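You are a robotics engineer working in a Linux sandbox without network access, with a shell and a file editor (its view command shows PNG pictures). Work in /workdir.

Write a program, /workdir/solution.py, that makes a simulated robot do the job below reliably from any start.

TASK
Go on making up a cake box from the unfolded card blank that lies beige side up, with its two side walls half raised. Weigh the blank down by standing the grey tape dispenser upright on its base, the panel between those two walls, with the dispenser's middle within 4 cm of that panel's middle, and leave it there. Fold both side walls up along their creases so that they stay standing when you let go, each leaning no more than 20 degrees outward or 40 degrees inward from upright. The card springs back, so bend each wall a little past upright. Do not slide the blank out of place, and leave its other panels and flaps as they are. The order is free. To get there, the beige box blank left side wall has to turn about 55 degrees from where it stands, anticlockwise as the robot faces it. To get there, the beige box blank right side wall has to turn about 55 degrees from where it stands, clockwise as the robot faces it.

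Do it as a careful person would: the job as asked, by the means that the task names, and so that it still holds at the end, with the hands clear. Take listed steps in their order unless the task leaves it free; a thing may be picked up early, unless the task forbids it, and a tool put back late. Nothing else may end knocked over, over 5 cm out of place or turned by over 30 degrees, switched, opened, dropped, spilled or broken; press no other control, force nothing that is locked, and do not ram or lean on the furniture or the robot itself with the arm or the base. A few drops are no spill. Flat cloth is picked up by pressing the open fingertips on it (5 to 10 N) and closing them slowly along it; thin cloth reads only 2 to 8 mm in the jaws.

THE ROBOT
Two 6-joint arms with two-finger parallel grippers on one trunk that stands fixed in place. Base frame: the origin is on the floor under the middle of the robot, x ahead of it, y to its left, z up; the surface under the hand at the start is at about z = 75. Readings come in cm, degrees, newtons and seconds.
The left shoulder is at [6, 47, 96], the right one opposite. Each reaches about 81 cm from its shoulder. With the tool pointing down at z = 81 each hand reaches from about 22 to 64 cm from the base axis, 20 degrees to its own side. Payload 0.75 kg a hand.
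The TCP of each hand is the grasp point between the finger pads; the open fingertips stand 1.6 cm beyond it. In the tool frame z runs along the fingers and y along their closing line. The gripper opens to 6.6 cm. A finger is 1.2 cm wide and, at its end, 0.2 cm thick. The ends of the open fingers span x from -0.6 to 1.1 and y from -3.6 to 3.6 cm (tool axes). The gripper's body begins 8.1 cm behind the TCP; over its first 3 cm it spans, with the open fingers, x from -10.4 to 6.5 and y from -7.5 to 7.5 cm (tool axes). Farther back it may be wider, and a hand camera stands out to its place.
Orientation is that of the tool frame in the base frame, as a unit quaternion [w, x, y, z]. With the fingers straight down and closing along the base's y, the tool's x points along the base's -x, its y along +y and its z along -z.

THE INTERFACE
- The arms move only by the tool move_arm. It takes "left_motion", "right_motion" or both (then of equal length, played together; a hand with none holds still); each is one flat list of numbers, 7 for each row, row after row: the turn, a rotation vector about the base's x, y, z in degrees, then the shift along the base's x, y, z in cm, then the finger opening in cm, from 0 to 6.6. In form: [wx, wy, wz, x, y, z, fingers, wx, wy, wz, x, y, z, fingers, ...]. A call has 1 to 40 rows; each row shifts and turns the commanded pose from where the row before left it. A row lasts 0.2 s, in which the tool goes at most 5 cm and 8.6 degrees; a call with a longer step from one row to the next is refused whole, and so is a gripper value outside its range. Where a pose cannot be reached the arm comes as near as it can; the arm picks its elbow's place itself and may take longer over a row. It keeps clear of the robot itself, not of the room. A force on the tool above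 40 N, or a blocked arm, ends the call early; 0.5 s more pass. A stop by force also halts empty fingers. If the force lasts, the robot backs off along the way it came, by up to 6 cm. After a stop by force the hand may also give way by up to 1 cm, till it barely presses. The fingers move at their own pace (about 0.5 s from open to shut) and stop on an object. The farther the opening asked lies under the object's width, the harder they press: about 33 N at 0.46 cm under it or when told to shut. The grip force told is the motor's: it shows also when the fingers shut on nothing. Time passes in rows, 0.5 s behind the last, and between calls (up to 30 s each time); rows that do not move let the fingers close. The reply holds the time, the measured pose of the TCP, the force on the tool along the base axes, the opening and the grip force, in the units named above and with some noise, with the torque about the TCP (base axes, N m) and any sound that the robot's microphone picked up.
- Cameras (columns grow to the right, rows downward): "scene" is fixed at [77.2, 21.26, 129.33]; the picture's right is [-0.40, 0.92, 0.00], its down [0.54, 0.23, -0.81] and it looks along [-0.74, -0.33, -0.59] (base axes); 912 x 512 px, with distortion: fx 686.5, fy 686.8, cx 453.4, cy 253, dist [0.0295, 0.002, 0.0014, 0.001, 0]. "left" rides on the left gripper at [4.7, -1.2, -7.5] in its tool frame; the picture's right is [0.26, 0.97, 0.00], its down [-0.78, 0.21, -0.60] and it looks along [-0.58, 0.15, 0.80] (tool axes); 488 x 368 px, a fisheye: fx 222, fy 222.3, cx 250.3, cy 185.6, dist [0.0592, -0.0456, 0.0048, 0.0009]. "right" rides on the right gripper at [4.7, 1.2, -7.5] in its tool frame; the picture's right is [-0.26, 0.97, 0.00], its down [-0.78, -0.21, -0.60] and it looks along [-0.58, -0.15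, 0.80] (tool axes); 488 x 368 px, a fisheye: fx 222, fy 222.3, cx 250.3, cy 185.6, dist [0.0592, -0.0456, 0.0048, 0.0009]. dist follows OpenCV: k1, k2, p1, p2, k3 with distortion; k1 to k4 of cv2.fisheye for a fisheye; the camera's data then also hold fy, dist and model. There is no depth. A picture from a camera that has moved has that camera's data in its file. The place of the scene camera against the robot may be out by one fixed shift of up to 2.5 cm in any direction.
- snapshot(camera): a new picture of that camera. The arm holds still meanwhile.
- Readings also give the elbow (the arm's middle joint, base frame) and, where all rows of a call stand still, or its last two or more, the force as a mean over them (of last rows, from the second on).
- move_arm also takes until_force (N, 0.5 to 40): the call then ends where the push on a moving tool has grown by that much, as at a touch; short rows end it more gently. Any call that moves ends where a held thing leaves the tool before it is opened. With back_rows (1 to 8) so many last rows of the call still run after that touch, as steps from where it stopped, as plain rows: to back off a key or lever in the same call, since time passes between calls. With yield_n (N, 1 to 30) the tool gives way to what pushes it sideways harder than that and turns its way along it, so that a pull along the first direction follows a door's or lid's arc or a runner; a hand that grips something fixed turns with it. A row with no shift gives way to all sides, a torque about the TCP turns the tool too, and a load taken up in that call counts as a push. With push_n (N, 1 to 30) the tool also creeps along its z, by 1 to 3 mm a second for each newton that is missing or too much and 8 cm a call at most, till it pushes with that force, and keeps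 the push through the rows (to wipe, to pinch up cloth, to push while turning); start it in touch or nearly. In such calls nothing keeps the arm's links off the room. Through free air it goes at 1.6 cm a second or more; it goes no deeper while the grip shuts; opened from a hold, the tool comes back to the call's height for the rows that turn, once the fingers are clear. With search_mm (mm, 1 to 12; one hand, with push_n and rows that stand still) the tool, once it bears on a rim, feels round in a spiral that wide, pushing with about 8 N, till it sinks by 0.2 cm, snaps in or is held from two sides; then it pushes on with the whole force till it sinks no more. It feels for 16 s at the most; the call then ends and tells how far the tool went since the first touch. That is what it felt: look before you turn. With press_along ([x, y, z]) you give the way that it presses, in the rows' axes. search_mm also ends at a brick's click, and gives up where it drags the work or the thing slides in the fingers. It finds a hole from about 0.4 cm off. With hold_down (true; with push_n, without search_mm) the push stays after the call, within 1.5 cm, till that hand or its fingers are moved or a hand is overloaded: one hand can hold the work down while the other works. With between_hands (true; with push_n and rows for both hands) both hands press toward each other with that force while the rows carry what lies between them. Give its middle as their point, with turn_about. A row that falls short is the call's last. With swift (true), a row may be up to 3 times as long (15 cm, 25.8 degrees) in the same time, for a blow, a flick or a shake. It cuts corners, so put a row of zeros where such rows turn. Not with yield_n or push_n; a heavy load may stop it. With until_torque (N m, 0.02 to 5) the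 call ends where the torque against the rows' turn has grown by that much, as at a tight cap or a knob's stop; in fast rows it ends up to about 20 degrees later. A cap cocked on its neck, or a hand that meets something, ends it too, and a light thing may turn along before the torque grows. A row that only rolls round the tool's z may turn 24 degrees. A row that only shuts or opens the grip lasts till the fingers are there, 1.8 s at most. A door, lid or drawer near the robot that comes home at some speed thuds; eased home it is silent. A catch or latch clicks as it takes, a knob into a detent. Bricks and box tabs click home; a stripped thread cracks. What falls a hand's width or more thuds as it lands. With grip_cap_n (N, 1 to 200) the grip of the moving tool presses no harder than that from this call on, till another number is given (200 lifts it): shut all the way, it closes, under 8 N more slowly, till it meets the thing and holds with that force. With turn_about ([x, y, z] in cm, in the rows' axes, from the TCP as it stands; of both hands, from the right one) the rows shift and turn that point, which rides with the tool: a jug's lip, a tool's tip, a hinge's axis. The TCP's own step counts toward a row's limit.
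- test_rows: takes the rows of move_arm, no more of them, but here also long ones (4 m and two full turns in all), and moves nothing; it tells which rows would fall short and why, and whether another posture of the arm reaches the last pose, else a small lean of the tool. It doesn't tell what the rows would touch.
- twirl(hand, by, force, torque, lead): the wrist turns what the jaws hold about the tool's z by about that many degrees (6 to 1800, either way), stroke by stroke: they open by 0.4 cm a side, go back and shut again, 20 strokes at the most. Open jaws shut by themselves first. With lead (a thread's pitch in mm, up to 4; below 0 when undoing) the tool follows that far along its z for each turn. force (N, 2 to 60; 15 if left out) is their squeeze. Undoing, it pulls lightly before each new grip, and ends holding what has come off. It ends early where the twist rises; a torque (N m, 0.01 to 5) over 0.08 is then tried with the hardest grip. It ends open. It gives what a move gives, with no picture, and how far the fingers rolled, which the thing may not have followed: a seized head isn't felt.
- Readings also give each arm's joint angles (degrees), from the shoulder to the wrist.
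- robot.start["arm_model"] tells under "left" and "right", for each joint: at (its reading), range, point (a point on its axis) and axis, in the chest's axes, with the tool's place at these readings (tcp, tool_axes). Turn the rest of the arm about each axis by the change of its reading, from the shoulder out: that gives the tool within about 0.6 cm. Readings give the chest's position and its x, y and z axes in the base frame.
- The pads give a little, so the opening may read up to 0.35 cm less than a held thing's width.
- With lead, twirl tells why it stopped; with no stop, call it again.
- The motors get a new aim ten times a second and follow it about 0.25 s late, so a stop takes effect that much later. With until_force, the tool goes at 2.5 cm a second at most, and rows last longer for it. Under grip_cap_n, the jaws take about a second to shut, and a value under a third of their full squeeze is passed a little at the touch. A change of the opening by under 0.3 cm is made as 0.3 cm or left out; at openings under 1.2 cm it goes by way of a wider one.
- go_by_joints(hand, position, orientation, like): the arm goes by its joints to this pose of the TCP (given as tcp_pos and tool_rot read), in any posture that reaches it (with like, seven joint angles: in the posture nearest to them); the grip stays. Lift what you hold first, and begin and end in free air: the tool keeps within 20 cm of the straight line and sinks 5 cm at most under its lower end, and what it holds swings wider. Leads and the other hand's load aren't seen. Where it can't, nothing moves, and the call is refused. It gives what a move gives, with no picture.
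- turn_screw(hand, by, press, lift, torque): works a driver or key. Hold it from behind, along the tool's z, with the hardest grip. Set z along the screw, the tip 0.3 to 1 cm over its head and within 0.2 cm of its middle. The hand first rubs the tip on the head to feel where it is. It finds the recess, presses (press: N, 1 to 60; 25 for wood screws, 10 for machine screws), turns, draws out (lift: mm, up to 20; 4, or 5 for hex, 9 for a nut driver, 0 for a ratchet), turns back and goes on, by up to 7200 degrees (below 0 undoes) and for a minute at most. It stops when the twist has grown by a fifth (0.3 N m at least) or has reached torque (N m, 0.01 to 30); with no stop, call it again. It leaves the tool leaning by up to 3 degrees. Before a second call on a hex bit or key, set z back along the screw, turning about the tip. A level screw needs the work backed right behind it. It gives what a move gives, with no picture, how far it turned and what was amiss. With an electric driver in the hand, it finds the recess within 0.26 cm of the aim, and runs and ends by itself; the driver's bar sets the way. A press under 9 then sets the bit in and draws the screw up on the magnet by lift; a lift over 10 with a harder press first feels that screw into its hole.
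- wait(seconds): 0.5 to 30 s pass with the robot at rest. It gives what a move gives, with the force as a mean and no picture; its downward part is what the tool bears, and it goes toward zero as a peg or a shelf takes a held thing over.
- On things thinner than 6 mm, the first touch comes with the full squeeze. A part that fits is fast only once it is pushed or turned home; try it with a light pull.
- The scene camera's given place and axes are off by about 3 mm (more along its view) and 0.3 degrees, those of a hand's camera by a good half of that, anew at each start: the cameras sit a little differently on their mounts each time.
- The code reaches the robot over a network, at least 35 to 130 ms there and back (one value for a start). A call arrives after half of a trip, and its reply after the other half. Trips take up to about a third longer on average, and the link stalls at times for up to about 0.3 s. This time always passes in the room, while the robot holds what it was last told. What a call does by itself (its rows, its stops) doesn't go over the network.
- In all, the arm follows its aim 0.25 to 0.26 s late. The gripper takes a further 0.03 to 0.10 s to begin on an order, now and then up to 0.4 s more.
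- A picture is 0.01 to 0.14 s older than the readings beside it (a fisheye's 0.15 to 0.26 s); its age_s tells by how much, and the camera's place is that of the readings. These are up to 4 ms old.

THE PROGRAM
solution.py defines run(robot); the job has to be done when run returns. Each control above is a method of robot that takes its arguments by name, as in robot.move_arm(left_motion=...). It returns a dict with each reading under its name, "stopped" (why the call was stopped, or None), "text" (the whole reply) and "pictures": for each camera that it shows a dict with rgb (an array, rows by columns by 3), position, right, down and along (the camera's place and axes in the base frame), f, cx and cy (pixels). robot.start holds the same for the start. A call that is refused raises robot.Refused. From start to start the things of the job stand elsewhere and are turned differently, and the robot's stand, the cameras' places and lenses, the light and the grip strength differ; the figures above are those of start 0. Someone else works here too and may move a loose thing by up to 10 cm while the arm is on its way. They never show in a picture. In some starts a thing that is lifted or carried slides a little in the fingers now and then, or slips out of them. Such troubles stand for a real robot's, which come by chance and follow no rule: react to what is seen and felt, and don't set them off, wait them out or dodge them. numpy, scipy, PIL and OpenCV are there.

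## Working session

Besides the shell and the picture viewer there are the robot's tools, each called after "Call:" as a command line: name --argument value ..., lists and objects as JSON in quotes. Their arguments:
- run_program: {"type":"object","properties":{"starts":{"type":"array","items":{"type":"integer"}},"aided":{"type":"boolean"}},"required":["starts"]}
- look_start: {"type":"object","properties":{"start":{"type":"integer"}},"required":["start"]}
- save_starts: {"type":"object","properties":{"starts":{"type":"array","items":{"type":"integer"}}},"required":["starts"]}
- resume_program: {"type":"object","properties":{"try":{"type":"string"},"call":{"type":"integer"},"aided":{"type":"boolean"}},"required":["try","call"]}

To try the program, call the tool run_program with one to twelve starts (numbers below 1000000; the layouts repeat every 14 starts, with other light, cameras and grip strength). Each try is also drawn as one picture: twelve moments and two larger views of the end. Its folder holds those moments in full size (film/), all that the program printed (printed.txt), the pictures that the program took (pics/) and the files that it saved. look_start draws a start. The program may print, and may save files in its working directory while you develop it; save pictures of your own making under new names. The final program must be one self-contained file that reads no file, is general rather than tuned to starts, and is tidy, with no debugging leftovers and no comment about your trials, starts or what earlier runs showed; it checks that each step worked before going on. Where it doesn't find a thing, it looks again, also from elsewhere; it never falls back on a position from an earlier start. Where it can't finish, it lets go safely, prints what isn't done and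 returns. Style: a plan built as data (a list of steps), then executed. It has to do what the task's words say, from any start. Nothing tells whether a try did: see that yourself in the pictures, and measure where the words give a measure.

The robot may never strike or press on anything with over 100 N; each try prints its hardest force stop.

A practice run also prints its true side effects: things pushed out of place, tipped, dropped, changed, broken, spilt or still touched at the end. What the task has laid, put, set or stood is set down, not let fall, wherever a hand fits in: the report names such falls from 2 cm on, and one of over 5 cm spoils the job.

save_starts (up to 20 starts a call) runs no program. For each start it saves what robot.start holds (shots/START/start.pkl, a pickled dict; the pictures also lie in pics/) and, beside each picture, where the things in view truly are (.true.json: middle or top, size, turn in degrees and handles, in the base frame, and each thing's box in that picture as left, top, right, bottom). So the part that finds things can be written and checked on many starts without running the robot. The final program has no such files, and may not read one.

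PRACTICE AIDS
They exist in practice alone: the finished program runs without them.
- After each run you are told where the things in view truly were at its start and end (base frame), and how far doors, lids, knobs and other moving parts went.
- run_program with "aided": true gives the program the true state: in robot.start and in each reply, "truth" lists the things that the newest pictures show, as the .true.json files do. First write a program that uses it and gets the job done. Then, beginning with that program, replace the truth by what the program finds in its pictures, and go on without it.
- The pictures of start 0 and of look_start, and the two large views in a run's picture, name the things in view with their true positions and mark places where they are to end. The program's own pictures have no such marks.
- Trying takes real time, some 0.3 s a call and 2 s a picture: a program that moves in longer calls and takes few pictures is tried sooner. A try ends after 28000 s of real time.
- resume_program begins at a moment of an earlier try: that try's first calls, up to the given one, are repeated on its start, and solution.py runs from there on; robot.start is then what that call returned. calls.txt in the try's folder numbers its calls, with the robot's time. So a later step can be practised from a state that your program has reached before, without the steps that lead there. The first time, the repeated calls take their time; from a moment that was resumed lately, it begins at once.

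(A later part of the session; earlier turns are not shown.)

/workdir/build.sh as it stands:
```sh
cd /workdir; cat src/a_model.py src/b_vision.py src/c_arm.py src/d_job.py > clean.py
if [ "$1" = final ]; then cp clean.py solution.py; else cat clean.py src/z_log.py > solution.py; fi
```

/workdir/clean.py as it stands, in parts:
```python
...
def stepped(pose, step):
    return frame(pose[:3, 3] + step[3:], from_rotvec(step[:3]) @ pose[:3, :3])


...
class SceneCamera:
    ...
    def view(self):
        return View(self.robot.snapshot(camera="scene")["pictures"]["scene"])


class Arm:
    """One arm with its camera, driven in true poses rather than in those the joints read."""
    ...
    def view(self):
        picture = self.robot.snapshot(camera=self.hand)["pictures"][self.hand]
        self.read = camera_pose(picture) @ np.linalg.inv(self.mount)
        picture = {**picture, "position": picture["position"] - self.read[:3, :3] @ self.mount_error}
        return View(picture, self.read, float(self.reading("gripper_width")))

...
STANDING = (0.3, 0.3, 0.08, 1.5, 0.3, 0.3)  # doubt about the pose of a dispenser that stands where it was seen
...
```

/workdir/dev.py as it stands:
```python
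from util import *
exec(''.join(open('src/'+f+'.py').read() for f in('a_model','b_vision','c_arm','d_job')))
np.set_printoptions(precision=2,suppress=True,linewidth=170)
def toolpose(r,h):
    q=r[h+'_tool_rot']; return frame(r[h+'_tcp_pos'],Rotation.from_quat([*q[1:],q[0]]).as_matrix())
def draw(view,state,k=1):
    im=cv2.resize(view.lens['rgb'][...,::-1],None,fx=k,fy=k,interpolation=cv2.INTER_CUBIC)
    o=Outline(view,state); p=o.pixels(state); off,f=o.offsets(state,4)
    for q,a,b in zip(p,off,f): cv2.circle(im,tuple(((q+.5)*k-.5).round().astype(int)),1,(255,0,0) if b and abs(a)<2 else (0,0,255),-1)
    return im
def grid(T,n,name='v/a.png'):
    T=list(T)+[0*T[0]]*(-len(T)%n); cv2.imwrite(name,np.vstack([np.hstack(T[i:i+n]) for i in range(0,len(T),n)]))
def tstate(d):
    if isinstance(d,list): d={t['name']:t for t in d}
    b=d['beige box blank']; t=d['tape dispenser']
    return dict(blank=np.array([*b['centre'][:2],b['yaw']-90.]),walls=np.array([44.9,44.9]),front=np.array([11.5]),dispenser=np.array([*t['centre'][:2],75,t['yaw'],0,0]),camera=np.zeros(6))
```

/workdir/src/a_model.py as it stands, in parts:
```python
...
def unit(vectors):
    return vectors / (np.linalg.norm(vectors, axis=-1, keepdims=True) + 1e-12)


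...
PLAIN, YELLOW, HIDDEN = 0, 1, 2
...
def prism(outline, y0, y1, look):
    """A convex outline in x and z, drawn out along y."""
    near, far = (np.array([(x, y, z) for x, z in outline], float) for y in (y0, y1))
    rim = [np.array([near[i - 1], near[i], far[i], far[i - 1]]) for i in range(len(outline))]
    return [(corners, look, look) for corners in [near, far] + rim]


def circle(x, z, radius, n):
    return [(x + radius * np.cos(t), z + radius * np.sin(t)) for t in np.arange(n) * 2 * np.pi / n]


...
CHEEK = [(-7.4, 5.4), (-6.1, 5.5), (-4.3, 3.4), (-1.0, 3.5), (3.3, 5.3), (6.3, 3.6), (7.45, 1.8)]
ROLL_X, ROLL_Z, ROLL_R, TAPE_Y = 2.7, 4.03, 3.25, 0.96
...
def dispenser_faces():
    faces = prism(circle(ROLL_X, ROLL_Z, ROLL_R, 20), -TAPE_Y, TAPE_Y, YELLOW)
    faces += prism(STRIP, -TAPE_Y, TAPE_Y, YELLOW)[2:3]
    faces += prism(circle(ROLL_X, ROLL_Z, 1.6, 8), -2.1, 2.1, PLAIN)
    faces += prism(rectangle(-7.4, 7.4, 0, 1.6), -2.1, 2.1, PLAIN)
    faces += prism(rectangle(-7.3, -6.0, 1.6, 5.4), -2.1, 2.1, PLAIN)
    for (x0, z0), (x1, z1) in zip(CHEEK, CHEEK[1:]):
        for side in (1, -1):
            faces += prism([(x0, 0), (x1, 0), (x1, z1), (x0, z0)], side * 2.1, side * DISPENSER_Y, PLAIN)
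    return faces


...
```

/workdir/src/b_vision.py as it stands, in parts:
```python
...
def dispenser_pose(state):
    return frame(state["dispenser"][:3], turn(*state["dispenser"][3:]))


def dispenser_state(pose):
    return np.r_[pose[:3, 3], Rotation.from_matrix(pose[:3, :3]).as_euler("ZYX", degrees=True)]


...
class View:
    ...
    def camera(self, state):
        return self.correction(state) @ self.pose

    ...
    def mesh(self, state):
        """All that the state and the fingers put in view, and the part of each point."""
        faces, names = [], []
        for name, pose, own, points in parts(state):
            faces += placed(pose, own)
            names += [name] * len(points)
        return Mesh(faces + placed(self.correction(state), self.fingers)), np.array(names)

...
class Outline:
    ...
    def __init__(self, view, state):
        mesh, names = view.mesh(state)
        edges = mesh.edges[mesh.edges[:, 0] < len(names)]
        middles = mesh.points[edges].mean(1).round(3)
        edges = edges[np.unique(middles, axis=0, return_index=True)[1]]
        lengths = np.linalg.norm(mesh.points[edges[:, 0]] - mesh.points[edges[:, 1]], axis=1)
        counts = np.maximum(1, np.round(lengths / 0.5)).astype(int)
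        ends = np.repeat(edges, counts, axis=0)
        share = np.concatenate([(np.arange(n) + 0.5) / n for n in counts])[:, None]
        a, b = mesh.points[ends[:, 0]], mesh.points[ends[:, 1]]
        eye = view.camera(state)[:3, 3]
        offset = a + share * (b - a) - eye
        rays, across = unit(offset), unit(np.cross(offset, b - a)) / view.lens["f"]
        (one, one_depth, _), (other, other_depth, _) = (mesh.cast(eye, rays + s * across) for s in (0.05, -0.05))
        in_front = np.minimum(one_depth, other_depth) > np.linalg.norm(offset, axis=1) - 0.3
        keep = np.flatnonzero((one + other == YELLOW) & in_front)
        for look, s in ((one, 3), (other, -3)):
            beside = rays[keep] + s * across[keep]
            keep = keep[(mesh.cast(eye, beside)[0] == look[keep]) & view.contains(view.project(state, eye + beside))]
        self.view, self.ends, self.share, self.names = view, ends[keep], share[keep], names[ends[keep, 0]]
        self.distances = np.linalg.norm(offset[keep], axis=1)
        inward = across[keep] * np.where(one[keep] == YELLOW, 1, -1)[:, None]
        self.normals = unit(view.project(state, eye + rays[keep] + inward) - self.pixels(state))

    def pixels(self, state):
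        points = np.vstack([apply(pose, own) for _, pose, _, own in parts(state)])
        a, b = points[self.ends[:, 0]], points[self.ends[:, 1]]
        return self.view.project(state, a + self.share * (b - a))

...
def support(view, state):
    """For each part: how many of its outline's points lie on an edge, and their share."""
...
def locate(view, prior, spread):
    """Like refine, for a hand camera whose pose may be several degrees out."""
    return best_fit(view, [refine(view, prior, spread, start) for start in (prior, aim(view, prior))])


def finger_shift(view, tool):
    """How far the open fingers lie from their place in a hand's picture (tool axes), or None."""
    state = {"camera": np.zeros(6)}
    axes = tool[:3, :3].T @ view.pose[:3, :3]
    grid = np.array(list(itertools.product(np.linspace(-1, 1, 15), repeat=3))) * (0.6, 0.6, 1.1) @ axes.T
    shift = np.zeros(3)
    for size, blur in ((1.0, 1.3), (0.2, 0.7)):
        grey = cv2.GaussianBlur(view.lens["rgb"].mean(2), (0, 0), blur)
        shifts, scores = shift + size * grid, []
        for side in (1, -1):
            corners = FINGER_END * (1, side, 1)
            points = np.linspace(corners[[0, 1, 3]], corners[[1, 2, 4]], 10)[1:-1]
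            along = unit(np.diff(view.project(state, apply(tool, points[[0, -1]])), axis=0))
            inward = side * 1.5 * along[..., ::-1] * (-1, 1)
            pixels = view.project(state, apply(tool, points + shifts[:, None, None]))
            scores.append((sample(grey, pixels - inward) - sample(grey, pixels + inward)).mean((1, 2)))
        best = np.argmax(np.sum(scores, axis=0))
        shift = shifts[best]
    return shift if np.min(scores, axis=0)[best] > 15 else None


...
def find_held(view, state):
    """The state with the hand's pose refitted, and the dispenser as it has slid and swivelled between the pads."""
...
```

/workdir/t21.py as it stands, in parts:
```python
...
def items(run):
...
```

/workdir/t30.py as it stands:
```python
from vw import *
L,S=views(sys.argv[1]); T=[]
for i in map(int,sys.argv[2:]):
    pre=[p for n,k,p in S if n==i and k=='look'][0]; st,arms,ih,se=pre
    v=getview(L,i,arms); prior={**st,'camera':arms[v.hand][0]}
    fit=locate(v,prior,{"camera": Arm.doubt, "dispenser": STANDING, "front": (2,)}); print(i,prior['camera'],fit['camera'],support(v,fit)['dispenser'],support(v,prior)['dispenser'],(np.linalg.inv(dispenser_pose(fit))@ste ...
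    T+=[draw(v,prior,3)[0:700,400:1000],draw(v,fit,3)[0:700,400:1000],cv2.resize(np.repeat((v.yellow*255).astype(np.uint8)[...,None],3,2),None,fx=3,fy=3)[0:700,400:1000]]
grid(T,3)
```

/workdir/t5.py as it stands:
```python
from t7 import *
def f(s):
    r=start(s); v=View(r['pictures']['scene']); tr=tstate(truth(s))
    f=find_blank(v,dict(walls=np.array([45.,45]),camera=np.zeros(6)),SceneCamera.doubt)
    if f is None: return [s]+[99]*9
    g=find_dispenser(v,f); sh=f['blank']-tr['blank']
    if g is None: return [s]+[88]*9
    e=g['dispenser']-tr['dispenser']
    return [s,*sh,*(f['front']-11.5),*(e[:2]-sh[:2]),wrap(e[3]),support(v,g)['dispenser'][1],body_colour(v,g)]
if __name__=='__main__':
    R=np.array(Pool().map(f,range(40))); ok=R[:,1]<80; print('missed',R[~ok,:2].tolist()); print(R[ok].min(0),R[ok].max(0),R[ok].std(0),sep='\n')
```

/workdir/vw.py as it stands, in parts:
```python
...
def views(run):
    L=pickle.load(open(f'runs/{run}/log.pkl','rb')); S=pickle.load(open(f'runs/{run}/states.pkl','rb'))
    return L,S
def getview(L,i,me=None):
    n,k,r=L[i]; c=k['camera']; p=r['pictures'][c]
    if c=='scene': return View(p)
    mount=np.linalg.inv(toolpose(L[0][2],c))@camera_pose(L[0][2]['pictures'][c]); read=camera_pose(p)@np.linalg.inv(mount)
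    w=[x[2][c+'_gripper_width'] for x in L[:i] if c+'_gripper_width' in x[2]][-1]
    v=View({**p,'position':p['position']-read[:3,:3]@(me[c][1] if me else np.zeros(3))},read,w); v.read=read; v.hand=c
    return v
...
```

View /workdir/v/a.png

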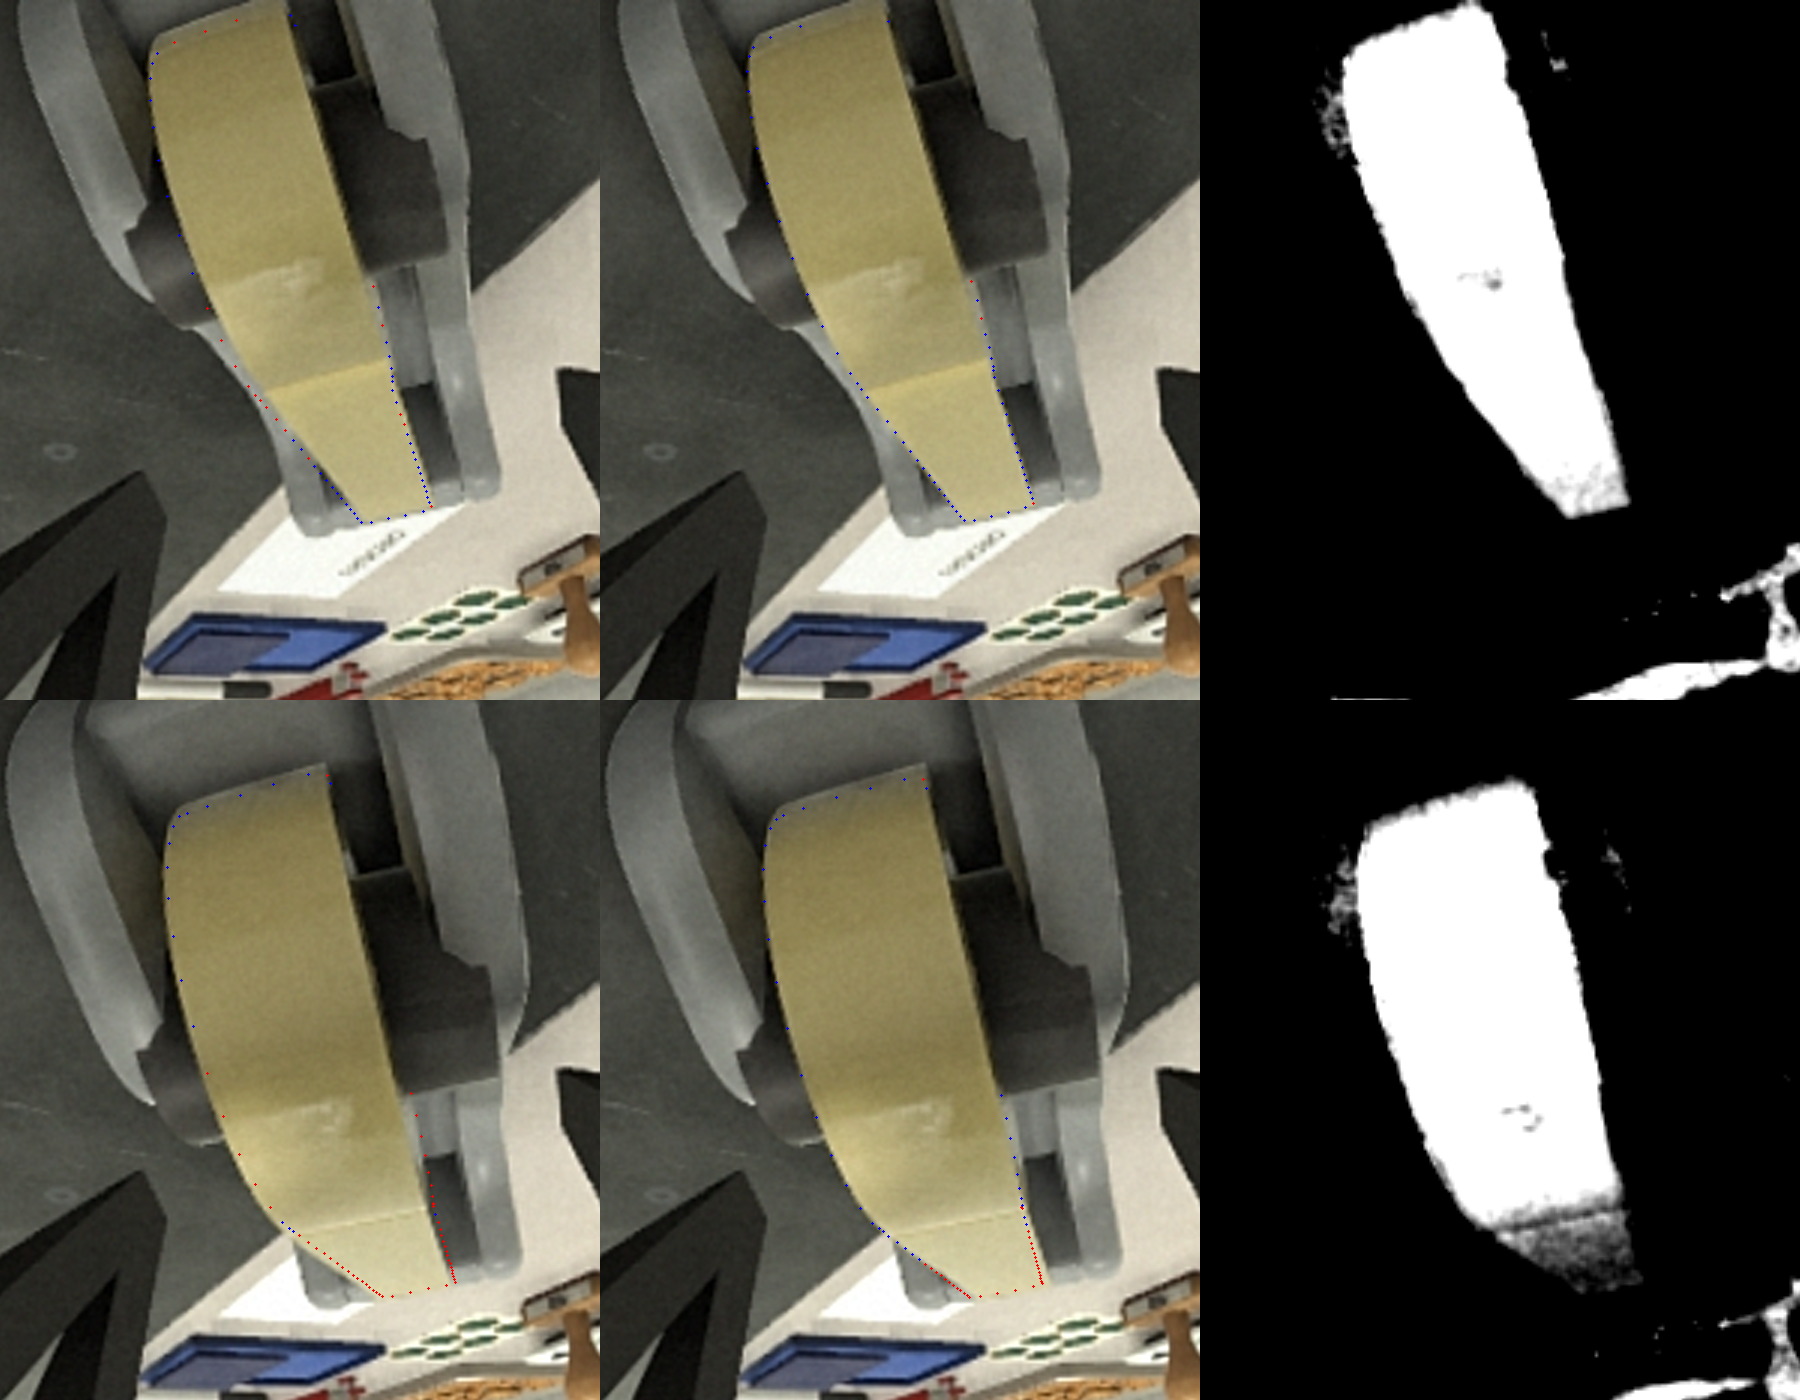

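```bash
cd /workdir && cat > t31.py <<'E'
import os; os.environ['OMP_NUM_THREADS']='1'; os.environ['OPENBLAS_NUM_THREADS']='1'
from vw import *
from multiprocessing import Pool
import glob
def one(run):
    L,S=views(run); out={}
    for i,k,(st,arms,ih,se) in S:
        if k not in('look','check_hold') or L[i][0]!='snapshot': continue
        st={a:b for a,b in st.items() if a in('blank','walls','front','dispenser')}; st.setdefault('front',np.array([8.]))
        v=getview(L,i,arms); prior={**st,'camera':arms[v.hand][0]}
        if k=='look': fit=locate(v,prior,{"camera": Arm.doubt, "dispenser": STANDING, "front": (2,)})
        else: fit=find_held(v,{**prior,'dispenser':dispenser_state(stepped(v.read,prior['camera'])@ih)})
        sp=support(v,fit); P=stepped(v.read,fit['camera'])
        out[run,i,k]=np.r_[sp['blank'],sp['dispenser'],(np.linalg.inv(dispenser_pose(fit))@P)[:3,3],P[:3,3]]
    return out
if __name__=='__main__':
    runs=[r.split('/')[1] for r in sorted(glob.glob('runs/01[2-9]*/states.pkl'))]; R={}
    for o in Pool().map(one,runs): R.update(o)
    pickle.dump(R,open(sys.argv[1],'wb'))
    if len(sys.argv)>2:
        O=pickle.load(open(sys.argv[2],'rb')); K=[k for k in R if k in O]
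        for name,sel in (('pick',lambda k:k[2]=='look' and abs(O[k][5])<1.5),('hold',lambda k:k[2]!='look'),('other',lambda k:k[2]=='look' and abs(O[k][5])>=1.5)):
            ks=[k for k in K if sel(k)]; A,B=np.array([O[k] for k in ks]),np.array([R[k] for k in ks]); print(name,len(ks))
            print(' old pct',np.percentile(A[:,:4],[0,10,50],axis=0).round(2).tolist()); print(' new pct',np.percentile(B[:,:4],[0,10,50],axis=0).round(2).tolist())
            print(' diff mean',(B-A)[:,4:].mean(0),'std',(B-A)[:,4:].std(0),'max',np.abs(B-A)[:,4:].max(0))
            if name!='other': print([(k[:2],R[k][2:4].round(2).tolist()) for k in ks if R[k][3]<.72 or R[k][2]<26])
E
time python3 t31.py old.pkl; python3 - <<'E'
p='src/b_vision.py'; s=open(p).read()
s=s.replace('''        middles = mesh.points[edges].mean(1).round(3)
        edges = edges[np.unique(middles, axis=0, return_index=True)[1]]
        lengths = np.linalg.norm(mesh.points[edges[:, 0]] - mesh.points[edges[:, 1]], axis=1)
        counts = np.maximum(1, np.round(lengths / 0.5)).astype(int)
''','''        edges = edges[np.unique(mesh.points[edges].mean(1).round(3), axis=0, return_index=True)[1]]
        eye = view.camera(state)[:3, 3]
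        a, b = mesh.points[edges.T]
        seen_lengths = np.linalg.norm(np.cross(unit((a + b) / 2 - eye), b - a), axis=1)
        counts = np.maximum(1, np.round(seen_lengths / 0.4)).astype(int)
''').replace('''        a, b = mesh.points[ends[:, 0]], mesh.points[ends[:, 1]]
        eye = view.camera(state)[:3, 3]
''','''        a, b = mesh.points[ends.T]
''').replace("a, b = points[self.ends[:, 0]], points[self.ends[:, 1]]","a, b = points[self.ends.T]")
open(p,'w').write(s)
p='src/a_model.py'; s=open(p).read()
s=s.replace('''    faces += prism(circle(ROLL_X, ROLL_Z, 1.6, 8), -2.1, 2.1, PLAIN)
''','').replace('''    for (x0, z0), (x1, z1) in zip(CHEEK, CHEEK[1:]):
        for side in (1, -1):
''','''    for side in (1, -1):
        faces += prism(circle(ROLL_X, ROLL_Z, 1.6, 8), side * TAPE_Y, side * 2.1, PLAIN)
        for (x0, z0), (x1, z1) in zip(CHEEK, CHEEK[1:]):
''')
open(p,'w').write(s)
E
python3 t31.py new.pkl old.pkl; python3 t5.py; python3 t30.py 014_start53 15
```

```text
pick 45
 old pct [[0.0, 0.0, 0.0, 0.0], [0.0, 0.0, 37.4, 0.57], [54.0, 0.95, 53.0, 0.95]]
 new pct [[0.0, 0.0, 1.0, 0.02], [0.0, 0.0, 33.0, 0.73], [53.0, 0.94, 47.0, 0.94]]
 diff mean [ 0.01 -0.02  0.02  0.01 -0.02  0.01] std [0.09 0.03 0.05 0.05 0.04 0.05] max [0.37 0.12 0.17 0.25 0.16 0.16]
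[(('012_start3', 11), [1.0, 0.02]), (('014_start53', 15), [33.0, 0.72]), (('014_start53', 31), [33.0, 0.69]), (('014_start53', 33), [32.0, 0.67])]
hold 22
 old pct [[0.0, 0.0, 7.0, 0.12], [0.0, 0.0, 14.2, 0.26], [4.0, 1.0, 26.0, 0.4]]
 new pct [[0.0, 0.0, 7.0, 0.18], [0.0, 0.0, 17.1, 0.36], [5.0, 0.99, 30.0, 0.56]]
 diff mean [-0.01  0.   -0.05 -0.01  0.    0.  ] std [0.08 0.   0.11 0.04 0.03 0.01] max [0.25 0.   0.25 0.19 0.09 0.03]
[(('012_start11', 27), [7.0, 0.18]), (('012_start11', 29), [21.0, 0.44]), (('012_start3', 35), [13.0, 0.28]), (('012_start3', 37), [18.0, 0.42]), (('013_start14', 31), [19.0, 0.39]), (('013_start14', 33), [17.0, 0.36]), (('013_start15', 30), [35.0, 0.67]), (('013_start15', 32), [35.0, 0.69]), (('013_start15', 62), [45.0, 0.64]), (('013_start16', 26), [35.0, 0.6]), (('013_start16', 28), [36.0, 0.62]), (('013_start19', 27), [26.0, 0.54]), (('013_start19', 29), [27.0, 0.55]), (('014_start44', 26), [36.0, 0.56]), (('014_start44', 28), [35.0, 0.55]), (('014_start45', 27), [27.0, 0.53]), (('014_start45', 29), [24.0, 0.53]), (('014_start53', 44), [30.0, 0.57]), (('014_start53', 46), [30.0, 0.57])]
other 67
 old pct [[80.0, 0.92, 23.0, 0.69], [105.0, 0.95, 33.6, 0.77], [122.0, 0.98, 52.0, 0.88]]
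 new pct [[76.0, 0.92, 33.0, 0.7], [100.2, 0.95, 44.6, 0.78], [135.0, 0.97, 62.0, 0.9]]
 diff mean [-0.05  0.02 -0.   -0.01  0.    0.  ] std [0.09 0.06 0.02 0.02 0.01 0.02] max [0.25 0.19 0.06 0.06 0.03 0.06]
missed []
[ 0.   -1.68 -1.62 -0.31  0.   -0.21 -0.05 -0.85  0.71  0.  ]
[39.    1.15  1.26  0.34  0.    0.15  0.1   1.    1.    0.03]
[11.54  0.82  0.87  0.15  0.    0.08  0.04  0.36  0.06  0.01]
15 [ 0.68 -4.51 -0.06  0.32  0.63  0.2 ] [ 0.48 -4.47  0.59  0.37  0.69  0.17] (33, np.float64(0.717391304347826)) (27, np.float64(0.574468085106383)) [1.57 0.04 6.98]
real	0m33.448s
user	0m47.114s
sys	0m11.708s
```

View /workdir/v/a.png

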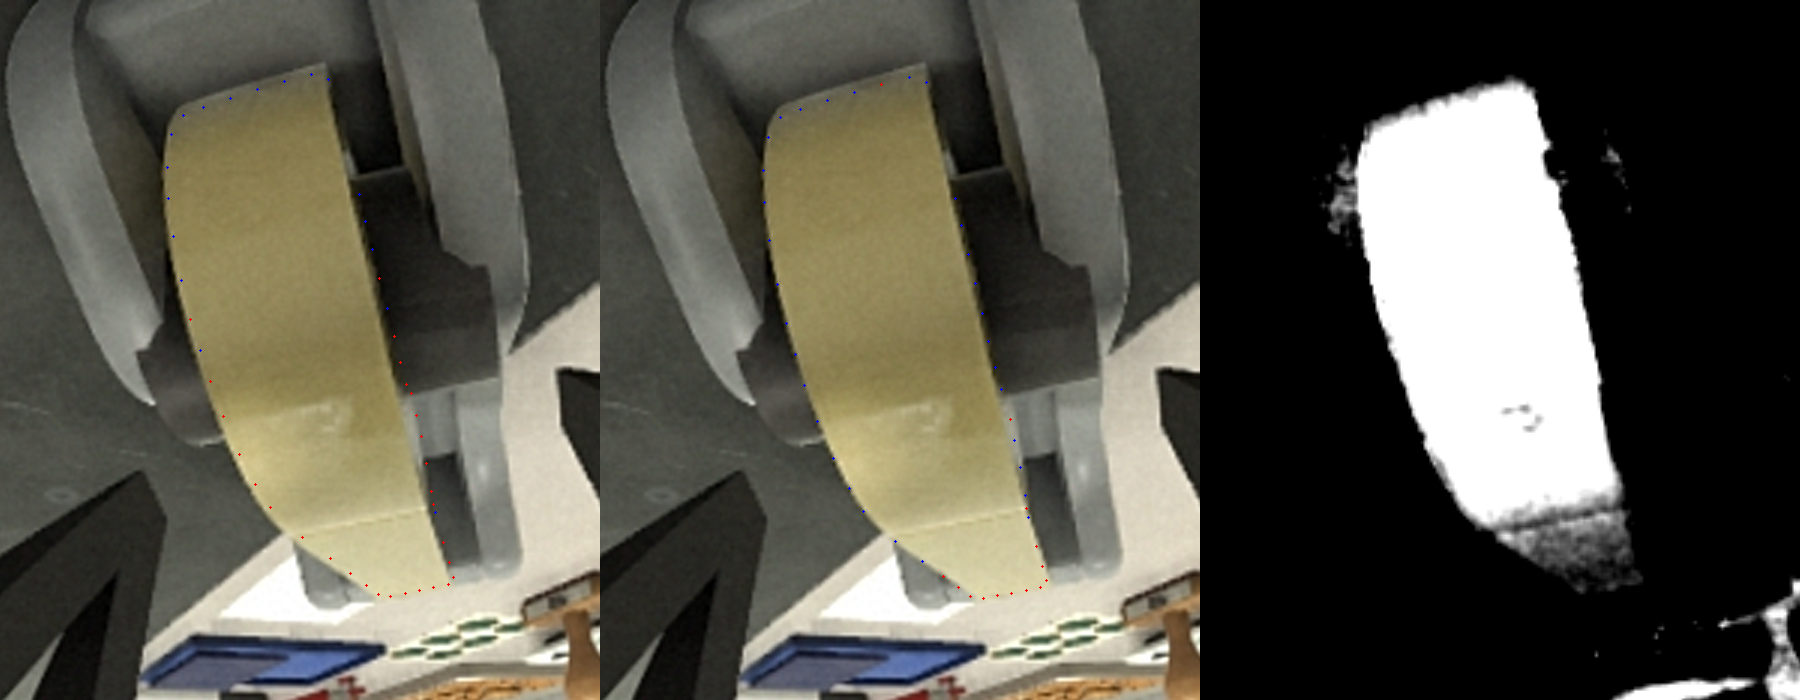

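```bash
cd /workdir && sh build.sh && cp -r src src_v015 && python3 fake.py 9 | tail -3
```

```text
  push left 45.0 113
Done: the dispenser stands on the base and both side walls are up.
9 99 calls [ 1.45 -0.02  0.    0.26  0.    0.  ] [96. 96.] [] 26
```

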